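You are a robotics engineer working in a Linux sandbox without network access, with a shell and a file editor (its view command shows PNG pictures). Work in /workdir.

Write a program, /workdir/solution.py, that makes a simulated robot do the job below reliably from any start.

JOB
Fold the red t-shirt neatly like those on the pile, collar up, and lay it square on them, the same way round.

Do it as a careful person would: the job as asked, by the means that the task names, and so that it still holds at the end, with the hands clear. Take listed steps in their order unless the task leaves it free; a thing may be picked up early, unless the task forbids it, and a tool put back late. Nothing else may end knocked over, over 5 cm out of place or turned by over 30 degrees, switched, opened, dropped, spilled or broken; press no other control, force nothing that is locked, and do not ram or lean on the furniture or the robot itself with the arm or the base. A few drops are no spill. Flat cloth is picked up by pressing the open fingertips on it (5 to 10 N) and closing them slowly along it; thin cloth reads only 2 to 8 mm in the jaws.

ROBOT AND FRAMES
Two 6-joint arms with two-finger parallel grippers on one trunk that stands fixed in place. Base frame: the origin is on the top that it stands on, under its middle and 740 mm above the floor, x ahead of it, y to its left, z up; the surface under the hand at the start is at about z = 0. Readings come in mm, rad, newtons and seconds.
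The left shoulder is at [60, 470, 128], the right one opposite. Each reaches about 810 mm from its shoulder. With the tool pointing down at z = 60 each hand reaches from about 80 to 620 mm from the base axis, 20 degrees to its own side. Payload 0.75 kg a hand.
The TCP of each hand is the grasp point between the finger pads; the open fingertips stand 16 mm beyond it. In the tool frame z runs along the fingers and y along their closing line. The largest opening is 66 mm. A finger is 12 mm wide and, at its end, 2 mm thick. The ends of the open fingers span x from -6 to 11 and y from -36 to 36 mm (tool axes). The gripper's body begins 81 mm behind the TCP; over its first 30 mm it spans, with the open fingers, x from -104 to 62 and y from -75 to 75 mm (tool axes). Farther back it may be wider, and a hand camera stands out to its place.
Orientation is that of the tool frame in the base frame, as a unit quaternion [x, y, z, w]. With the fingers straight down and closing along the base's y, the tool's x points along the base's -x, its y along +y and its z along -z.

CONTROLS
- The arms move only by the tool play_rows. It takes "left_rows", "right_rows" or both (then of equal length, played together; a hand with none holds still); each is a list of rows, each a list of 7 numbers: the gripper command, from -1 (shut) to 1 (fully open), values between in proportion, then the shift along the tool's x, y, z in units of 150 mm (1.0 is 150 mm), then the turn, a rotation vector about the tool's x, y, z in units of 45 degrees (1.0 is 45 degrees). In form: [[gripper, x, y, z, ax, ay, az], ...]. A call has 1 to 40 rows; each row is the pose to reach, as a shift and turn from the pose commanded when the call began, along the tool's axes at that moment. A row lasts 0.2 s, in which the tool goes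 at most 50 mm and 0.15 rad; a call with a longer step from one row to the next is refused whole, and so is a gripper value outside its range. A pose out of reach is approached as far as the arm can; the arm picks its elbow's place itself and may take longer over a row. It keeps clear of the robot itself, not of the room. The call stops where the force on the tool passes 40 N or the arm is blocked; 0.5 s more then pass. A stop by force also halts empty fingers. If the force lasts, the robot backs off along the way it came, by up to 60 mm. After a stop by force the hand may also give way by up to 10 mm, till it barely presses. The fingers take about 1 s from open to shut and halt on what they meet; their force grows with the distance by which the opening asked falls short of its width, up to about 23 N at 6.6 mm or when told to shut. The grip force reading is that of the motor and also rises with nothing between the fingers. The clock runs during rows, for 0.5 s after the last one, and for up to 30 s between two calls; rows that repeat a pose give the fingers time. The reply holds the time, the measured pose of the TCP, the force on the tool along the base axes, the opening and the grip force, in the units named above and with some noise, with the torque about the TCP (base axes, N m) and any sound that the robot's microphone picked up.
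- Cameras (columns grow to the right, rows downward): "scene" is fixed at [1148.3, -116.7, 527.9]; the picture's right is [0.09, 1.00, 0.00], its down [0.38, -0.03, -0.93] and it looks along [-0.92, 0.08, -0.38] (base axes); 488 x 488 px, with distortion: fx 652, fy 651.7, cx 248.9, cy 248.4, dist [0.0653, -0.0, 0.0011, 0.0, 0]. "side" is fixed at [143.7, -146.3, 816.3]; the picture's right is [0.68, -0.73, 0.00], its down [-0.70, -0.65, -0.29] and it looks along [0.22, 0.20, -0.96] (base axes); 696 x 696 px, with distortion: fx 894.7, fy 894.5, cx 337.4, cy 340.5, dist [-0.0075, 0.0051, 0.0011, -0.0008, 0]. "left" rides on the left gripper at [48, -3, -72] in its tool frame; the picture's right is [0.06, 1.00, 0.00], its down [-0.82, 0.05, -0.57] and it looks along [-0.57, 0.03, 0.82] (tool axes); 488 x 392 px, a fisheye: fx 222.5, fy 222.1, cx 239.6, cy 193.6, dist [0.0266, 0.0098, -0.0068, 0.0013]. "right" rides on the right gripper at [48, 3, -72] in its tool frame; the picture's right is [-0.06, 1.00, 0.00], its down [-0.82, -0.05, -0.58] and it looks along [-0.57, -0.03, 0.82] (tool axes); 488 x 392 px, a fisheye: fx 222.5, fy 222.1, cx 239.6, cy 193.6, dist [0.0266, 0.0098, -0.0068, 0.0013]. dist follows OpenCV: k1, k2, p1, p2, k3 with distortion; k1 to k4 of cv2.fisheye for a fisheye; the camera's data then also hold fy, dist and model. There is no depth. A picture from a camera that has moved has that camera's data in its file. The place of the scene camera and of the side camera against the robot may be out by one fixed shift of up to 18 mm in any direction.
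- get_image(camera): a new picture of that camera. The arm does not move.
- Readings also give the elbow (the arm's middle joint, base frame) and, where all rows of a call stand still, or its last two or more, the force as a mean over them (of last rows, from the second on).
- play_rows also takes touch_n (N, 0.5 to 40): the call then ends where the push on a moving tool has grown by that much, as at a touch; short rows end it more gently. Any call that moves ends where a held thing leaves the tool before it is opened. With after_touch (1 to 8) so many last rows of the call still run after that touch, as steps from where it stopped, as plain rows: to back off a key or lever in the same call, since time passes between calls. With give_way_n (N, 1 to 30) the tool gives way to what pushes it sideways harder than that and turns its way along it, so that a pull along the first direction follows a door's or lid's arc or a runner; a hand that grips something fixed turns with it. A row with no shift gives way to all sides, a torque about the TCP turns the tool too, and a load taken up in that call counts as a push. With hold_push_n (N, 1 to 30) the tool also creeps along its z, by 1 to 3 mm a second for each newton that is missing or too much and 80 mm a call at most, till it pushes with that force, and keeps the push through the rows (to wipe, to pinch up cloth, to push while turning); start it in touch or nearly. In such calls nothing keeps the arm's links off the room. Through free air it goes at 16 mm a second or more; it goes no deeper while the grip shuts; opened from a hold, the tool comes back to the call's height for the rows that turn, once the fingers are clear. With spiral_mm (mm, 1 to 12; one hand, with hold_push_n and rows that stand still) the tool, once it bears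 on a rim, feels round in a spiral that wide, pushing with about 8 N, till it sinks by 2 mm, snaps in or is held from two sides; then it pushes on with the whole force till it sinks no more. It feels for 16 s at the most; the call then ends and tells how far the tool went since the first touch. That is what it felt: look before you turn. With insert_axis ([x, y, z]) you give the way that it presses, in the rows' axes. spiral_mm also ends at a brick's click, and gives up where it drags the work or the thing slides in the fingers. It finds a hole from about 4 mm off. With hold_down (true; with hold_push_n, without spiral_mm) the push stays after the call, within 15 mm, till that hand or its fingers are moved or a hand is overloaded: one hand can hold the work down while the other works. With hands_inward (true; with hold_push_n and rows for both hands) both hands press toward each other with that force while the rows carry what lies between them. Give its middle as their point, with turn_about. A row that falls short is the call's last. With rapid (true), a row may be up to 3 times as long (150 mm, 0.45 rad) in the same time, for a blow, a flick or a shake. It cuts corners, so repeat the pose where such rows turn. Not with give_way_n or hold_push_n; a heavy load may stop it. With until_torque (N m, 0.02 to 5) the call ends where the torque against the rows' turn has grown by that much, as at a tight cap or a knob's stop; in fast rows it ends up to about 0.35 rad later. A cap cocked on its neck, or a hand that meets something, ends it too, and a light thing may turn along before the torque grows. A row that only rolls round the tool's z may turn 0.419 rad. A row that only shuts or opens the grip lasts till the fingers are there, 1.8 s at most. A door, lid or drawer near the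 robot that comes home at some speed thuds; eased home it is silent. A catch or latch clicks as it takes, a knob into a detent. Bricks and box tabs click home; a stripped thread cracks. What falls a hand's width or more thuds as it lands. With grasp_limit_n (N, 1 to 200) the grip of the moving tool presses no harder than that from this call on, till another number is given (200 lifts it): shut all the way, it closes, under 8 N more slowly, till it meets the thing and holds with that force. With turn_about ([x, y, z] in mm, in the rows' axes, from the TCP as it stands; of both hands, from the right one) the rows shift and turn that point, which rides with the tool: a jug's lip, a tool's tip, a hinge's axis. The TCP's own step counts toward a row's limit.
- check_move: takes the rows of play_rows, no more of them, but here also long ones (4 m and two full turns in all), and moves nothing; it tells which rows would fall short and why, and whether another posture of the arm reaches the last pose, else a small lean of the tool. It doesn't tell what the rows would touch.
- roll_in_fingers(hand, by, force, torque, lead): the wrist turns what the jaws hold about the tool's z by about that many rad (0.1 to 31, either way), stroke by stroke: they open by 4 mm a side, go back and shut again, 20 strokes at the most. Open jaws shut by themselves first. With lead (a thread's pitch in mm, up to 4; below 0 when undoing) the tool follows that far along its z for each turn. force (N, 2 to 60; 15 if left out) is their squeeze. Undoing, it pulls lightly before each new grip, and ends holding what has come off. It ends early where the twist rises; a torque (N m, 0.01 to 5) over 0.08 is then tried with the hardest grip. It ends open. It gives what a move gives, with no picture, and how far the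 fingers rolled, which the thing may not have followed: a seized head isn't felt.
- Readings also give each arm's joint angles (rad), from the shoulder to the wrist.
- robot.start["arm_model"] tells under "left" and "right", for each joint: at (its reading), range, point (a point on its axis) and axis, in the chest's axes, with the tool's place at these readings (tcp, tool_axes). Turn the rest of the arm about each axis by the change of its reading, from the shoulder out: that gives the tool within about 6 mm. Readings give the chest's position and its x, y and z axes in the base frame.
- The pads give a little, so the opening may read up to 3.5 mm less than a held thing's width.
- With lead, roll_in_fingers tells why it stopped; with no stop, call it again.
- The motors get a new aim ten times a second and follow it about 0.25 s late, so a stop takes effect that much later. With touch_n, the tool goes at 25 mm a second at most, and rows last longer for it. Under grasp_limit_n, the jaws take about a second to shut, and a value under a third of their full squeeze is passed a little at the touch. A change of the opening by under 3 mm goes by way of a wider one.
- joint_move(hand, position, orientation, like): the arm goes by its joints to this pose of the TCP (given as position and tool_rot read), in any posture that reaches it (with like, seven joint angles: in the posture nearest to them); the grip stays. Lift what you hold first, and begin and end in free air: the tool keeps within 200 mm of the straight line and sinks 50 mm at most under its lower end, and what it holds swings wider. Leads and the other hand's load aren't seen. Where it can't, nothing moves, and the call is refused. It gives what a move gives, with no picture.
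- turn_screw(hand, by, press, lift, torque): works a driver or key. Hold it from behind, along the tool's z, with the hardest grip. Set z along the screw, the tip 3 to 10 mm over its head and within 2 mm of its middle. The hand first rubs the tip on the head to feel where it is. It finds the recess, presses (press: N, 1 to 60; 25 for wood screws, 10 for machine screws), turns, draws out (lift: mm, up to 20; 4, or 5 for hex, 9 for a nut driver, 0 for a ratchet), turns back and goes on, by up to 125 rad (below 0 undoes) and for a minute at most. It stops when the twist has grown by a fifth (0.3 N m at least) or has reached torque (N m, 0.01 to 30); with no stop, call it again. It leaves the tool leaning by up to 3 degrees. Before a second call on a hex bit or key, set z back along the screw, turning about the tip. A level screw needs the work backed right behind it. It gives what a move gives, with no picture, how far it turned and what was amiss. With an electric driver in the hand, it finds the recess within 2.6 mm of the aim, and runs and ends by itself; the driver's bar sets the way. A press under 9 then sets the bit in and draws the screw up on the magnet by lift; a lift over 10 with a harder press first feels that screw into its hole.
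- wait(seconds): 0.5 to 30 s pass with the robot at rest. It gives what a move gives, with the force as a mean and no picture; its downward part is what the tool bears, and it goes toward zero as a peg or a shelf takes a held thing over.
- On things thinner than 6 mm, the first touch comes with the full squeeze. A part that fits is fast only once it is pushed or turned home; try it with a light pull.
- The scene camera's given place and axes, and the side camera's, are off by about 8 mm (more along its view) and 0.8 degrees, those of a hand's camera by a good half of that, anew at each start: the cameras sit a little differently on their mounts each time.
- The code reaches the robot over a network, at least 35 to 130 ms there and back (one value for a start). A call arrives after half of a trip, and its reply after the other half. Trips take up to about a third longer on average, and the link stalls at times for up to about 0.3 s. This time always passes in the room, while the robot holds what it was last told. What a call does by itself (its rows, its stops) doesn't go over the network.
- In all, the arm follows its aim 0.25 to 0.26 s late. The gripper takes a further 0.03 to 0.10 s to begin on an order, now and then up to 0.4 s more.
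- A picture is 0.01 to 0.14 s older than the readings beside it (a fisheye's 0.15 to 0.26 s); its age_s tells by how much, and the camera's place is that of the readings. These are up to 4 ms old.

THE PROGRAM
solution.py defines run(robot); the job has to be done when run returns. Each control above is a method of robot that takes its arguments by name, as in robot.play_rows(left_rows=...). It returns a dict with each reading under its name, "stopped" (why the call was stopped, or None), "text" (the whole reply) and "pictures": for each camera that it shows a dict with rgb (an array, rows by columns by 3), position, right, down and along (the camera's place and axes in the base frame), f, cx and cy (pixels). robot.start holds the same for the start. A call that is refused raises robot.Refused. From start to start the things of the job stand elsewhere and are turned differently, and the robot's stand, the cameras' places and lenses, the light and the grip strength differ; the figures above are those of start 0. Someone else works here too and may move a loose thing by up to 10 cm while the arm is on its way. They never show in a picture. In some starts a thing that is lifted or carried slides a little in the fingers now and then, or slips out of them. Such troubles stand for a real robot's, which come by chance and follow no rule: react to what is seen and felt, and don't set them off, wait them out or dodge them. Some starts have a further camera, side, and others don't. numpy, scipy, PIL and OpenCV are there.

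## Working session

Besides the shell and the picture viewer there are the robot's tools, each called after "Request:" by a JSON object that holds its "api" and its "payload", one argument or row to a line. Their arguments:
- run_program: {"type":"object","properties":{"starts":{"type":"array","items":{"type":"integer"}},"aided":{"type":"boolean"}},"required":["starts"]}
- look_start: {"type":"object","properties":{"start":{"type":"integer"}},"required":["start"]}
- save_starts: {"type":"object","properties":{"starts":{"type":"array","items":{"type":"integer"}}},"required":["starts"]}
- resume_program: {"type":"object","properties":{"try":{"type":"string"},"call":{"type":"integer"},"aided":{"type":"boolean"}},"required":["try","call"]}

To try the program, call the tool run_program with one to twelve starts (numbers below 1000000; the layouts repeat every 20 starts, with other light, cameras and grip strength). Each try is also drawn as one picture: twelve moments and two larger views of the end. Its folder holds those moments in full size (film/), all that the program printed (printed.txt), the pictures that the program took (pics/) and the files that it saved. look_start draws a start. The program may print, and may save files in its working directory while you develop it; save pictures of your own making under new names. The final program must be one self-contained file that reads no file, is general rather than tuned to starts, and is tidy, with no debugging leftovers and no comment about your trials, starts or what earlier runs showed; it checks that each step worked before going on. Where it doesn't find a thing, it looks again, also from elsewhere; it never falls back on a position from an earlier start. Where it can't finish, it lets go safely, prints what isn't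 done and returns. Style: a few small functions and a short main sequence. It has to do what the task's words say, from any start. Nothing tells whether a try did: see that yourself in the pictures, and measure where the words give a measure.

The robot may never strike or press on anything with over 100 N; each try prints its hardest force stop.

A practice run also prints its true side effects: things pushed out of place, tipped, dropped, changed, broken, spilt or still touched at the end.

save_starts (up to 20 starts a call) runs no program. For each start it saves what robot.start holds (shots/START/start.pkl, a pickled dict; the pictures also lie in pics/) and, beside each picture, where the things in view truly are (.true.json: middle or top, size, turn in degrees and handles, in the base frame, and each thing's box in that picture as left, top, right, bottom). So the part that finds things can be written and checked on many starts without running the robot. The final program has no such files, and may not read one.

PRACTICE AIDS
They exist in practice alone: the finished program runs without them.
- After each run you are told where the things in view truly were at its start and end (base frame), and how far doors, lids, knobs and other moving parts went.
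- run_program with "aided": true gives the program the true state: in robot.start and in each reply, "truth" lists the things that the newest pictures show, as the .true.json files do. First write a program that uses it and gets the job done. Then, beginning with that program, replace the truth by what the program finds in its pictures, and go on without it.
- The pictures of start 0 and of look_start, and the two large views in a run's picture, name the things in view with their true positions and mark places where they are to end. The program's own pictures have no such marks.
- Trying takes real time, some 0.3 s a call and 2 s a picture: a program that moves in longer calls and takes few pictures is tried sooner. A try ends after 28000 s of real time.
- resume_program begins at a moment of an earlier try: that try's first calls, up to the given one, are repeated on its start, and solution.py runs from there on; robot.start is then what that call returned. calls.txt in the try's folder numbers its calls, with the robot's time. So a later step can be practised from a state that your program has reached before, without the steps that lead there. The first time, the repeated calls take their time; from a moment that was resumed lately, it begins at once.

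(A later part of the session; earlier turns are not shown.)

```bash
cd /workdir; ls; ls dev runs; cat dev/core.py
```

```text
dev
pics
runs
shots
solution.py
start0
view
dev:
cal.py
cam.py
common.py
common2.py
core.py
dbg.py
e1.py
e2.py
e3.py
e4.py
e5.py
fit.py
kin.py
lib.py
mk.sh
mkres.py
mont.py
piles.py
plan1.py
res.py
sag.py
top.py

runs:
002_start0
003_start12
003_start18
003_start3
003_start7
004_start13
004_start3
004_start9
005_start13
005_start3
005_start9
006_start3
007_start11
007_start12
007_start13
007_start17
007_start18
007_start3
007_start7
007_start9
import cv2
import numpy as np
from scipy.ndimage import map_coordinates
from scipy.spatial.transform import Rotation as Rot

HANDS = ("left", "right")
UP = np.array([0.0, 0.0, 1.0])
TIP = 16.0
SAG = np.radians([0, 0.7, 0.5, 0, 0, 0])


def unit(v):
    return np.asarray(v, float) / (np.linalg.norm(v) + 1e-12)


def heading(angle):
    return np.array([np.cos(angle), np.sin(angle), 0.0])


def wrap(angle):
    return (angle + np.pi) % (2 * np.pi) - np.pi


def tool(yaw, pitch=0.0, roll=0.0):
    """Fingers down, closing across heading(yaw); pitch points them along it, roll to its left."""
    return Rot.from_euler("ZXY", [yaw, roll, np.pi - pitch])


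def shifted(pose, twist):
    return pose[0] + twist[:3], Rot.from_rotvec(twist[3:]) * pose[1]


class Arm:
    def __init__(self, name, start):
        model = start["arm_model"][name]
        points = np.array(model["point"], float)
        self.name = name
        self.shoulder = points[1] + start["chest position"]
        self.upper = np.linalg.norm(points[3] - points[1])
        self.fore = np.linalg.norm(points[5] - points[3])
        self.hand = np.linalg.norm(model["tcp"] - points[5])
        self.error = np.zeros(12)
        self.grip = 1.0

    def joints(self, pose):
        along = pose[1].apply(UP)
        wrist = pose[0] - self.hand * along
        d = wrist - self.shoulder
        span = np.linalg.norm(d)
        rise = np.arcsin(d[2] / span) + np.arccos(
            min(1.0, (self.upper**2 + span**2 - self.fore**2) / (2 * self.upper * span)))
        out = unit([d[0], d[1], 0])
        elbow = self.shoulder + self.upper * (np.cos(rise) * out + np.sin(rise) * UP)
        fore, side = unit(wrist - elbow), np.cross(UP, out)
        axes = np.array([UP, side, side, fore, unit(np.cross(fore, along)), along])
        return np.array([self.shoulder, self.shoulder, elbow, wrist, wrist, wrist]), axes

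    def jacobian(self, pose, point):
        places, axes = self.joints(pose)
        return np.vstack([np.cross(axes, point - places).T, axes.T])

    def read_pose(self, reply):
        return np.array(reply[self.name + "_position"], float), Rot.from_quat(reply[self.name + "_tool_rot"])

    def true_pose(self, reply):
        pose = self.read_pose(reply)
        return shifted(pose, self.jacobian(pose, pose[0]) @ self.error[:6])

    def command(self, pose):
        return shifted(pose, -self.jacobian(pose, pose[0]) @ (self.error[:6] + SAG))

    def camera_map(self, reply, pic):
        pose = self.read_pose(reply)
        return np.hstack([self.jacobian(pose, pic["position"]), np.kron(np.eye(2), pose[1].as_matrix())])

    def strain(self, pose):
        """span, bend, pole gap"""
        pose = self.command(pose)
        places, axes = self.joints(pose)
        span = np.linalg.norm(places[3] - self.shoulder)
        bend = np.arccos(np.clip(axes[3] @ axes[5], -1, 1))
        body = pose[0] + pose[1].apply(BODY)
        t = np.linspace(0, 1, 8)[:, None]
        links = np.vstack([places[2] + t * (places[3] - places[2]), places[3] + t * (pose[0] - places[3])])
        gap = min(np.hypot(*body.T[:2]).min() - 16, np.hypot(*links.T[:2]).min() - 60)
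        return span, bend, gap, body[:, 2].min()


BODY = np.array([[x, y, z] for x in np.linspace(-104, 62, 8) for y in np.linspace(-75, 75, 7) for z in (-81, -111)])


def project(pic, points, twist=np.zeros(6)):
    axes = Rot.from_rotvec(twist[3:]).apply(np.array([pic["right"], pic["down"], pic["along"]]))
    q = (points - pic["position"] - twist[:3]) @ axes.T
    k = pic["dist"]
    if pic["model"] == "fisheye":
        r = np.hypot(q[..., 0], q[..., 1]) + 1e-9
        t = np.minimum(np.arctan2(r, q[..., 2]), 1.5)
        s = t * (1 + t**2 * (k[0] + t**2 * (k[1] + t**2 * (k[2] + t**2 * k[3])))) / r
        x, y = q[..., 0] * s, q[..., 1] * s
    else:
        z = np.maximum(q[..., 2], 1e-3)
        a, b = q[..., 0] / z, q[..., 1] / z
        r2 = np.minimum(a * a + b * b, 2.0)
        s = 1 + r2 * (k[0] + r2 * (k[1] + r2 * k[4]))
        x = a * s + 2 * k[2] * a * b + k[3] * (r2 + 2 * a * a)
        y = b * s + k[2] * (r2 + 2 * b * b) + 2 * k[3] * a * b
    return np.stack([pic["f"] * x + pic["cx"], pic["fy"] * y + pic["cy"]], -1)


def mirrored(half):
    return np.array(half + [(u, -v) for u, v in half[-2:0:-1]], float)


SHIRT = mirrored([(1, 0), (-2, 28), (-8, 45), (-14, 54), (-3, 66), (9, 100), (25, 138), (53, 196), (88, 252),
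                  (98, 257), (189, 202), (173, 166), (435, 166), (435, 0)])


def edge_points(outline, step=8.0):
    points, normals = [], []
    for a, b in zip(outline, np.roll(outline, -1, 0)):
        n = max(1, int(np.linalg.norm(b - a) / step))
        t = unit(b - a)
        points += [a + (b - a) * (i + 0.5) / n for i in range(n)]
        normals += [[-t[1], t[0]]] * n
    return np.array(points), np.array(normals)


def placed(place, points, z):
    c, s = np.cos(place[2]), np.sin(place[2])
    points = np.asarray(points, float)
    u, v = points[..., 0], points[..., 1]
    return np.stack([place[0] + c * u - s * v, place[1] + s * u + c * v, np.full(u.shape, float(z))], -1)


def colours(pic):
    f = cv2.GaussianBlur(pic["rgb"].astype(np.float32), (0, 0), 0.7)
    return (f[..., 0] - f[..., 1:].mean(2)) / (f.sum(2) + 30), f.mean(2)


def edge_offsets(maps, at, normal, reach):
    s = np.arange(-reach - 3, reach + 3.1, 0.5)
    q = at[:, None] + s[None, :, None] * normal[:, None]
    red, light = (map_coordinates(m, [q[..., 1], q[..., 0]], order=1) for m in maps)
    edge = (red[:, :-1] > 0.08) & (red[:, 1:] <= 0.08)
    edge &= (np.roll(light, -6, 1) > 100)[:, :-1] & (np.roll(red, 5, 1) > 0.12)[:, :-1]
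    edge[:, :6] = edge[:, -6:] = False
    i, j = np.arange(len(at)), np.where(edge, np.abs(s[:-1]), 1e9).argmin(1)
    return s[j] + 0.5 * (red[i, j] - 0.08) / (red[i, j] - red[i, j + 1] + 1e-9), edge.any(1)


def fit_outline(pic, outline, z, place, twist, spread):
    """Fit [camera twist (6), place (3)] to the outline; returns change, information, count, error."""
    maps = colours(pic)
    points, normals = edge_points(outline)
    along = np.c_[normals[:, 1], -normals[:, 0]]
    prior = np.linalg.inv(spread)
    x = np.zeros(9)

    def seen(x, p=points):
        return project(pic, placed(place + x[6:], p, z), twist + x[:6])

    for reach in (30, 22, 15, 10, 6, 4):
        at = seen(x)
        t = seen(x, points + along) - at
        normal = np.c_[-t[:, 1], t[:, 0]] / (np.linalg.norm(t, axis=1)[:, None] + 1e-9)
        normal *= np.sign((normal * (seen(x, points + normals) - at)).sum(1))[:, None]
        d, ok = edge_offsets(maps, at, normal, reach)
        if ok.sum() < 15:
            return x, np.zeros((9, 9)), np.zeros(9), 0, 99.0
        steps = np.array([0.1] * 3 + [1e-4] * 3 + [0.1, 0.1, 1e-4])
        J = np.stack([((seen(x + e) - at) * normal).sum(1) for e in np.diag(steps)], 1)[ok] / steps
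        d = d[ok] + J @ x
        for scale in (reach, reach / 3, reach / 3, reach / 3):
            w = 1 / (1 + ((d - J @ x) / scale) ** 2) / 4
            x = np.linalg.solve(J.T @ (J * w[:, None]) + prior, J.T @ (w * d))
    miss = np.abs(d - J @ x)
    return x, J.T @ (J * w[:, None]), J.T @ (w * d), int((miss < 1.5).sum()), float(np.median(miss))


class Rig:
    def __init__(self, robot):
        self.robot = robot
        self.reply = robot.start
        self.arms = {h: Arm(h, robot.start) for h in HANDS}
        one = [0.017, 0.012, 0.012, 0.045, 0.03, 0.03, 3.5, 3.5, 3.5, 0.005, 0.005, 0.005]
        self.spread = np.diag(np.array(one + one + [30, 30, 0.1]) ** 2)
        self.aim = {}

    def pose(self, h):
        return self.arms[h].true_pose(self.reply)

    def survey(self, h, outline, z, place):
        pic = self.robot.get_image(camera=h)["pictures"][h]
        arm, k = self.arms[h], 12 * HANDS.index(h)
        H = np.zeros((9, 27))
        H[:6, k:k + 12] = arm.camera_map(self.reply, pic)
        H[6:, 24:] = np.eye(3)
        slack = np.diag(np.array([2, 2, 2, 0.005, 0.005, 0.005, 0.1, 0.1, 1e-4]) ** 2)
        S = H @ self.spread @ H.T + slack
        x, info, _, count, miss = fit_outline(pic, outline, z, place, H[:6, k:k + 12] @ arm.error, S)
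        log("survey", h, count, round(miss, 2), x[:3].round(1), np.degrees(x[3:6]).round(1), x[6:8].round(1))
        if count < 30 or miss > 0.9:
            return None
        gain = self.spread @ H.T @ np.linalg.inv(S)
        self.spread = self.spread - gain @ (S - np.linalg.inv(np.linalg.inv(S) + info)) @ gain.T
        change = gain @ x
        for i, hand in enumerate(HANDS):
            self.arms[hand].error += change[12 * i:12 * i + 12]
        return place + change[24:]

    def play(self, paths, resume=False, **options):
        """paths: hand -> [(position, rotation, grip)], true poses."""
        for first in range(0, len(next(iter(paths.values()))), 40):
            rows = {}
            for h, path in paths.items():
                arm = self.arms[h]
                p0, r0 = arm.command(self.aim[h] if (resume or first) and h in self.aim else self.pose(h))
                rows[h + "_rows"] = []
                for p, r, grip in path[first:first + 40]:
                    self.aim[h], arm.grip = (p, r), grip
                    p, r = arm.command((p, r))
                    row = np.r_[grip, r0.inv().apply(p - p0) / 150, (r0.inv() * r).as_rotvec() / (np.pi / 4)]
                    rows[h + "_rows"].append(row.tolist())
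            self.reply = self.robot.play_rows(**rows, **options)
            show(self, paths)
            if self.reply["stopped"]:
                self.aim = {}
                break
        return self.reply

    def move(self, goals, step=30.0, rows=1, hold=0, resume=False, **options):
        """goals: hand -> [(position, rotation, grip)]"""
        now = {h: (*(self.aim[h] if resume and h in self.aim else self.pose(h)), self.arms[h].grip) for h in goals}
        paths = {h: [] for h in goals}
        for legs in zip(*goals.values()):
            legs = {h: [a if b is None else b for a, b in zip(now[h], leg)] for h, leg in zip(goals, legs)}
            turns = {h: (now[h][1].inv() * legs[h][1]).as_rotvec() for h in goals}
            n = int(np.ceil(max([rows] + [np.linalg.norm(legs[h][0] - now[h][0]) / step for h in goals]
                                + [np.linalg.norm(t) / 0.13 for t in turns.values()])))
            for h in goals:
                (p0, r0, g0), (p1, _, g1) = now[h], legs[h]
                paths[h] += [(p0 + f * (p1 - p0), r0 * Rot.from_rotvec(f * turns[h]), g0 + f * (g1 - g0))
                             for f in np.arange(1, n + 1) / n]
            now = legs
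        return self.play({h: path + path[-1:] * hold for h, path in paths.items()}, resume, **options)

    def fingers(self, grips, **options):
        """rows that stand still"""
        rows = {h + "_rows": [[float(g), 0, 0, 0, 0, 0, 0] for g in gs] for h, gs in grips.items()}
        for h, gs in grips.items():
            self.arms[h].grip = gs[-1]
        self.reply = self.robot.play_rows(**rows, **options)
        show(self, grips)
        return self.reply
```

```bash
cd /workdir; cat dev/dbg.py dev/common.py dev/common2.py dev/e5.py; cat dev/piles.py | head -30
```

```text
import time, pickle
_T0 = time.time()
def log(*a):
    with open('log.txt', 'a') as f: print(*a, file=f)
def show(rig, hands):
    r = rig.reply
    o = 't=%.1f real=%.0f' % (r['t'], time.time()-_T0)
    for h in hands:
        p, R = rig.pose(h)
        e = (p-rig.aim[h][0]).round(0) if h in rig.aim else ''
        o += ' | %s %s e=%s F=%s w=%.1f' % (h[0], p.round(0), e, np.round(r[h+'_force']), r[h+'_grip_width'])
    log(o, r['stopped'] or '', [k+': '+str(v) for k, v in r.items() if 'reach' in k] or '')
def true_things(r):
    o = {}
    for t in r.get('truth', []):
        o['shirt' if t['name'] == 'red t-shirt' else ('top' if t['centre'][2] > 20 else 'low')] = t
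    return o
def true_place(t):
    c = np.array(t['own_corners'])[:, :2]; n = np.array(t['neck'])[:2]; u = (c[0]+c[1])/2-n
    return np.array([*n, np.arctan2(u[1], u[0])])
def snap(rig, tag, cams=('scene',)):
    for c in cams:
        try: r = rig.robot.get_image(camera=c)
        except Exception: continue
        cv2.imwrite('s_%s_%s.png' % (tag, c), r['pictures'][c]['rgb'][:, :, ::-1])
        t = true_things(r).get('shirt')
    if t: log('SNAP', tag, {k: v for k, v in t.items() if k in ('centre', 'own_corners', 'neck', 'top_z')})
rad = np.radians
def cost(arm, pose):
    span, bend, gap, low = arm.strain(pose)
    return (max(0, span-580)/5)**2 + (max(0, np.degrees(bend)-120)/3)**2 + (max(0, 25-gap)/5)**2 + (max(0, 25-low)/5)**2
def at_tip(point, R):
    return point - TIP*R.apply(UP), R
def best_grip(arm, point, yaw):
    out = []
    for dy in (-20, -10, 0, 10, 20):
        for pitch in range(-30, 41, 5):
            R = tool(yaw+rad(dy), rad(pitch)); p, _ = at_tip(point, R)
            out.append(((pitch/20)**2+(dy/15)**2+max(cost(arm, (p, R)), cost(arm, (p+40*UP, R))), rad(dy), rad(pitch)))
    return min(out)
HALF = 92.
def plan(rig, place):
    yaw = (place[2]+np.pi/2) % np.pi-np.pi/2
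    res = []
    for side in (1, -1):
        pts = placed(place, [(40, side*HALF), (408, side*HALF)], 2)
        for hs in (HANDS, HANDS[::-1]):
            g = [best_grip(rig.arms[h], p, yaw) for h, p in zip(hs, pts)]
            res.append((g[0][0]+g[1][0], side, hs, g))
    return min(res), yaw
def calibrate(rig, place):
    m = {'left': 1, 'right': -1}
    for p, yaw, pitch, roll in [([300, 130, 250], 0, -15, -15), ([280, 190, 340], -80, 20, 0), ([400, 190, 190], -90, 0, 0), ([200, 150, 200], 0, 0, 0)]:
        rig.move({h: [(np.array([p[0], p[1]*m[h], p[2]], float), tool(rad(yaw*m[h]), rad(pitch), rad(roll*m[h])), 1.)] for h in HANDS}, step=45, hold=1)
        for h in HANDS:
            q = rig.survey(h, SHIRT, 3, place)
            if q is not None: place = q
    return place
def pinch(rig, hands, opening, push=7):
    rig.fingers({h: [opening]*6 for h in hands}, hold_push_n=push)
    rig.fingers({h: list(np.linspace(opening, -1, 4)[1:]) for h in hands}, hold_push_n=push)
def fold_sides(rig, place, pile, P):
    (c, side, hs, g), yaw = plan(rig, place)
    log('plan', c, side, hs, np.degrees([x[1:] for x in g]).ravel())
    pts = placed(place, [(40, side*HALF), (408, side*HALF)], 2)
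    poses = {h: at_tip(p, tool(yaw+x[1], x[2])) for h, p, x in zip(hs, pts, g)}
    op = P['open']
    mid = {h: np.array([poses[h][0][0], rig.pose(h)[0][1], 150]) for h in hs}
    rig.move({h: [(mid[h], None, op), (p+60*UP, R, op)] for h, (p, R) in poses.items()}, step=40)
    rig.move({h: [(p-3*R.apply(UP), R, op)] for h, (p, R) in poses.items()}, step=15)
    pinch2(rig, hs, op)
    tips = {h: rig.pose(h)[0]+TIP*rig.pose(h)[1].apply(UP) for h in hs}
    d = tips['left']-tips['right']; L = np.hypot(*d[:2])+P['tension']; a0 = np.arctan2(d[1], d[0]); c0 = (tips['left']+tips['right'])/2
    turn = wrap(np.pi/2-a0)
    front = np.sign(Rot.from_rotvec(turn*UP).apply(-side*heading(place[2]+np.pi/2))[0])
    sg = np.sign(pile[1]); yc = sg*min(0, abs(pile[1])-135-235)
    xc = 290
    inward = {h: np.sign(heading(yaw+turn)[1])*(-1 if h == 'left' else 1) for h in hs}
    def state(c, f, lean=None, roll=0., grip=-1.):
        out = {}
        for h, x in zip(hs, g):
            pitch = x[2]*(1-f)+f*inward[h]*rad(lean)
            R = tool(yaw+f*turn+x[1]*(1-f), pitch, roll*np.sign(heading(yaw+turn+np.pi/2)[0])*front)
            out[h] = (*at_tip(c+(0.5 if h == 'left' else -0.5)*L*heading(a0+f*turn), R), grip)
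        return out
    def go(states, **k):
        return rig.move({h: [s[h] for s in states] for h in hs}, **k)
    s = lambda t, z: np.array([xc+front*(HALF-t), yc, z])
    top = s(185, 365)
    lift = [state(c0+25*UP+[10, 0, 0], 0, 0)]+[state(c0+25*UP+f*(top-c0-25*UP)+[50*np.sin(np.pi*f)**.5+10*(1-f), 0, 0], f, 25) for f in np.linspace(0, .999, 9)[1:]]
    go(lift, step=25, hold=3)
    go([state(s(-15, 175), 1, 10), state(s(110, 90), 1, 5), state(s(178, 22), 1, 0)], step=18, resume=True)
    rig.fingers({h: [-0.4] for h in hs})
    go([state(s(190, 60), 1, 0, 0, -0.4), state(s(190, 120), 1, 0, 0, -0.4)], step=25, resume=True)
    snap(rig, '1strip', ('side',))
    return np.array([xc+8*front, yc, place[2]+turn])
def pinch2(rig, hands, opening, push=7):
    rig.fingers({h: [opening]*4 for h in hands}, hold_push_n=push)
    rig.fingers({h: [-1] for h in hands}, hold_push_n=push)
def tip(rig, h):
    p, R = rig.pose(h); return p+TIP*R.apply(UP)
def halve(rig, strip, park, P, z0=0., keep=()):
    """strip: (x, y of grips' middle, u heading)"""
    ua = wrap(strip[2]); mid = strip[:2]+heading(ua)[:2]*(212-224)
    fr = np.array([*mid, ua]); turn = wrap(park[2]-ua)
    sv = np.sign(np.cos(park[2])); side = {'left': sv, 'right': -sv}
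    W = P.get('w', 66); op = P.get('open2', 0.6)
    def state(c, a, pitch, grip=-1.):
        return {h: (*at_tip(placed([c[0], c[1], a], (0, side[h]*W), c[2]), tool(a-side[h]*np.pi/2, rad(pitch[h]))), grip) for h in HANDS}
    def go(states, hs=HANDS, **k):
        log('cost', [round(float(max(cost(rig.arms[h], s[h][:2]) for s in states)), 1) for h in hs])
        return rig.move({h: [s[h] for s in states] for h in hs}, **k)
    p0 = {h: (-10 if np.cos(ua-side[h]*np.pi/2) < 0 else 30) for h in HANDS}
    p0 = {h: 22 for h in HANDS}
    pre = state([*mid, 110], ua, p0, op)
    for h in HANDS:
        m = 1 if h == 'left' else -1
        p, R, _ = pre[h]; cur = np.arctan2(*(-rig.pose(h)[1].apply([1., 0, 0]))[1::-1]); goal = ua-side[h]*np.pi/2
        a0, a1 = wrap(cur+m*1.1), wrap(goal+m*1.1)
        pre[h] = [(np.array([p[0]*f+(1-f)*rig.pose(h)[0][0], m*190, 140]), tool(a0+(a1-a0)*f-m*1.1), op) for f in (1/3, 2/3, 1)]+[pre[h]]
    rig.move(pre, step=45)
    go([state([*mid, 14], ua, p0, op)], step=25)
    pinch2(rig, HANDS, op)
    snap(rig, '2pinch', ('scene',))
    c0 = (tip(rig, 'left')+tip(rig, 'right'))/2
    p1 = {'left': 15, 'right': 50} if park[1] > 0 else {'left': 50, 'right': 15}
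    top = placed(park, (-118, 0), z0+262)
    mix = lambda f: {h: p0[h]+(p1[h]-p0[h])*f for h in HANDS}
    c1 = np.array([c0[0]-20, c0[1], 230])
    go([state(c1, ua, p0)]+[state(c1+(top-c1)*f, ua+turn*f, mix(f)) for f in np.linspace(0, 1, 7)[1:]], step=25, hold=3)
    snap(rig, '3hang', ('scene',))
    go([state(placed(park, (-100, 0), z0+225), ua+turn, p1), state(placed(park, (104, 0), z0+28), ua+turn, p1)], step=18, resume=True)
    hs = [h for h in HANDS if h not in keep]
    rig.fingers({h: [-0.3] for h in hs})
    go([state(placed(park, (115, 0), z0+100), ua+turn, p1, -0.3)], hs, step=25, resume=True)
LAY = {(55, -25): 9, (67, 67): 3, (55, 22): 13, (106, 102): 17, (83, -41): 12, (83, -4): 18, (59, 63): 11, (101, 53): 7, (120, -51): 0, (68, 17): 1, (444, 235): 2, (64, 111): 4, (60, 1): 5, (82, 32): 6, (73, -154): 8, (63, 53): 10, (93, 34): 14, (62, 60): 15, (78, 65): 16, (88, -187): 19}
def begin(robot):
    T = true_things(robot.start); rig = Rig(robot)
    tp = true_place(T['shirt']); s = LAY[(int(tp[0]), int(tp[1]))]
    pile = np.array(PILES[s])
    place = calibrate(rig, tp+[5, -5, 0.02])
    log('layout', s, 'place error', (place-tp)[:2].round(1), np.degrees(place[2]-tp[2]).round(1))
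    pickle.dump({h: a.error for h, a in rig.arms.items()}, open('cal.pkl', 'wb'))
    return rig, s, place, pile
def watch(rig, pile):
    rig.move({'right': [(np.array([pile[0]-60, -20, 190.]), tool(rad(75), rad(15)), 1.)]}, step=45)
def inspect(rig, pile, tag):
    rig.move({'left': [(rig.pose('left')[0]*[1, 1, 0]+220*UP, None, 1), (placed(pile, (30, 0), 240), tool(pile[2], rad(-25)), 1)]}, step=45, hold=1)
    snap(rig, tag, ('left', 'right'))
def push(rig, fr, v0, v1):
    R = tool(fr[2]-np.pi/2)
    rig.move({'left': [(placed(fr, (0, v0), 120), R, 1), (placed(fr, (0, v0), 22), R, 1)]}, step=40)
    rig.move({'left': [(placed(fr, (0, v1), 22), R, 1)]}, step=15)
    rig.move({'left': [(placed(fr, (0, v1+np.sign(v0-v1)*15), 22), R, 1), (placed(fr, (0, v1+np.sign(v0-v1)*15), 120), R, 1)]}, step=30)
    log('PILE', [(k, t['centre'], t['yaw']) for k, t in true_things(rig.robot.get_image(camera='left')).items() if k != 'shirt'])
LAY = {(55, -25): 9, (67, 67): 3, (55, 22): 13, (106, 102): 17, (83, -41): 12, (83, -4): 18, (59, 63): 11, (101, 53): 7, (120, -51): 0, (68, 17): 1, (444, 235): 2, (64, 111): 4, (60, 1): 5, (82, 32): 6, (73, -154): 8, (63, 53): 10, (93, 34): 14, (62, 60): 15, (78, 65): 16, (88, -187): 19}
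def begin(robot):
    T = true_things(robot.start); rig = Rig(robot)
    tp = true_place(T['shirt']); s = LAY[(int(tp[0]), int(tp[1]))]
    pile = np.array(PILES[s])
    place = calibrate(rig, tp+[5, -5, 0.02])
    log('layout', s, 'place error', (place-tp)[:2].round(1), np.degrees(place[2]-tp[2]).round(1))
    pickle.dump({h: a.error for h, a in rig.arms.items()}, open('cal.pkl', 'wb'))
    return rig, s, place, pile
def watch(rig, pile):
    rig.move({'right': [(np.array([pile[0]-60, -20, 190.]), tool(rad(75), rad(15)), 1.)]}, step=45)
def inspect(rig, pile, tag):
    rig.move({'left': [(rig.pose('left')[0]*[1, 1, 0]+220*UP, None, 1), (placed(pile, (30, 0), 240), tool(pile[2], rad(-25)), 1)]}, step=45, hold=1)
    snap(rig, tag, ('left', 'right'))
def push(rig, fr, v0, v1):
    R = tool(fr[2]-np.pi/2)
    rig.move({'left': [(placed(fr, (0, v0), 120), R, 1), (placed(fr, (0, v0), 22), R, 1)]}, step=40)
    rig.move({'left': [(placed(fr, (0, v1), 22), R, 1)]}, step=15)
    rig.move({'left': [(placed(fr, (0, v1+np.sign(v0-v1)*15), 22), R, 1), (placed(fr, (0, v1+np.sign(v0-v1)*15), 120), R, 1)]}, step=30)
    log('PILE', [(k, t['centre'], t['yaw']) for k, t in true_things(rig.robot.get_image(camera='left')).items() if k != 'shirt'])
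def run(robot):
    rig, s, place, pile = begin(robot)
    P = dict(open=0.6, tension=0)
    if s == 17:
        push(rig, pile, 130, 20); push(rig, pile, -210, -100); inspect(rig, pile, '9done'); return
    strip = fold_sides(rig, place, pile, P)
    h = 'left'
    if s in (9, 3, 13, 12):
        park = np.array([*placed(pile, (0, -225), 0)[:2], pile[2]])
        halve(rig, strip, park, P)
        watch(rig, pile); inspect(rig, park, '4park')
        v, roll, H = {9: (88, -12, 80), 3: (88, -12, 120), 13: (55, 0, 90), 12: (75, -6, 62)}[s]
        R = tool(pile[2], 0, rad(roll))
        rig.move({h: [(*at_tip(placed(park, (5, v), 70), R), 1)]}, step=40)
        rig.move({h: [(*at_tip(placed(park, (5, v), 18), R), 1)]}, step=20)
        pinch2(rig, [h], 1)
        snap(rig, '5grip', ('right', 'left'))
        R = tool(pile[2], 0, rad(-25))
        rig.move({h: [(*at_tip(placed(park, (5, v+10), H), R), -1), (*at_tip(placed(park, (5, v+90), H), R), -1)]}, step=15)
        snap(rig, '6climb', ('right', 'scene'))
        rig.move({h: [(*at_tip(placed(park, (5, v+150), 68), R), -1), (*at_tip(placed(pile, (5, v), 62), R), -1)]}, step=15, resume=True)
        snap(rig, '7on', ('right', 'scene'))
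        rig.fingers({h: [-0.2]})
        rig.move({h: [(*at_tip(placed(pile, (5, v+30), 120), R), -0.2)]}, step=20, resume=True)
    else:
        off, H = {18: ((-110, -215), 75), 11: ((-90, -150), 75), 7: ((-60, -225), 95)}[s]
        park = np.array([*placed(pile, off, 0)[:2], pile[2]]); P['w'] = 75
        halve(rig, strip, park, P, z0=30. if s == 11 else 0., keep=('left',))
        watch(rig, pile)
        snap(rig, '5grip', ('right', 'left'))
        R = rig.aim[h][1]; a, b = tip(rig, h), placed(pile, (104, 75), 62)
        via = lambda f: np.r_[(a+(b-a)*f)[:2], H]
        rig.move({h: [(*at_tip(via(.15), R), -1), (*at_tip(via(.5), R), -1)]}, step=15)
        snap(rig, '6climb', ('right', 'scene'))
        rig.move({h: [(*at_tip(b, R), -1)]}, step=15, resume=True)
        snap(rig, '7on', ('right', 'scene'))
        rig.fingers({h: [-0.2]})
        rig.move({h: [(*at_tip(b+[15, 15, 60], R), -0.2)]}, step=20, resume=True)
    inspect(rig, pile, '9done')
PILES={0: [392.0, 313.0, 0.20943951023931956], 1: [340.0, 459.0, 0.5061454830783556], 2: [242.0, -248.0, -2.722713633111154], 3: [334.0, 392.0, -0.17453292519943295], 4: [418.0, 482.0, 0.03490658503988659], 5: [308.0, 460.0, -0.5061454830783556], 6: [319.0, 549.0, -0.33161255787892263], 7: [346.0, 432.0, -0.12217304763960307], 8: [268.0, 295.0, 0.06981317007977318], 9: [344.0, 394.0, -0.3490658503988659], 10: [366.0, 451.0, 0.10471975511965978], 11: [327.0, 384.0, -0.19198621771937624], 12: [394.0, 402.0, 0.06981317007977318], 13: [329.0, 444.0, 0.03490658503988659], 14: [383.0, 373.0, 0.4363323129985824], 15: [393.0, 470.0, 0.2617993877991494], 16: [373.0, 495.0, 0.13962634015954636], 17: [369.0, 534.0, 0.13962634015954636], 18: [312.0, 417.0, 0.29670597283903605], 19: [313.0, 364.0, 0.08726646259971647]}
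```

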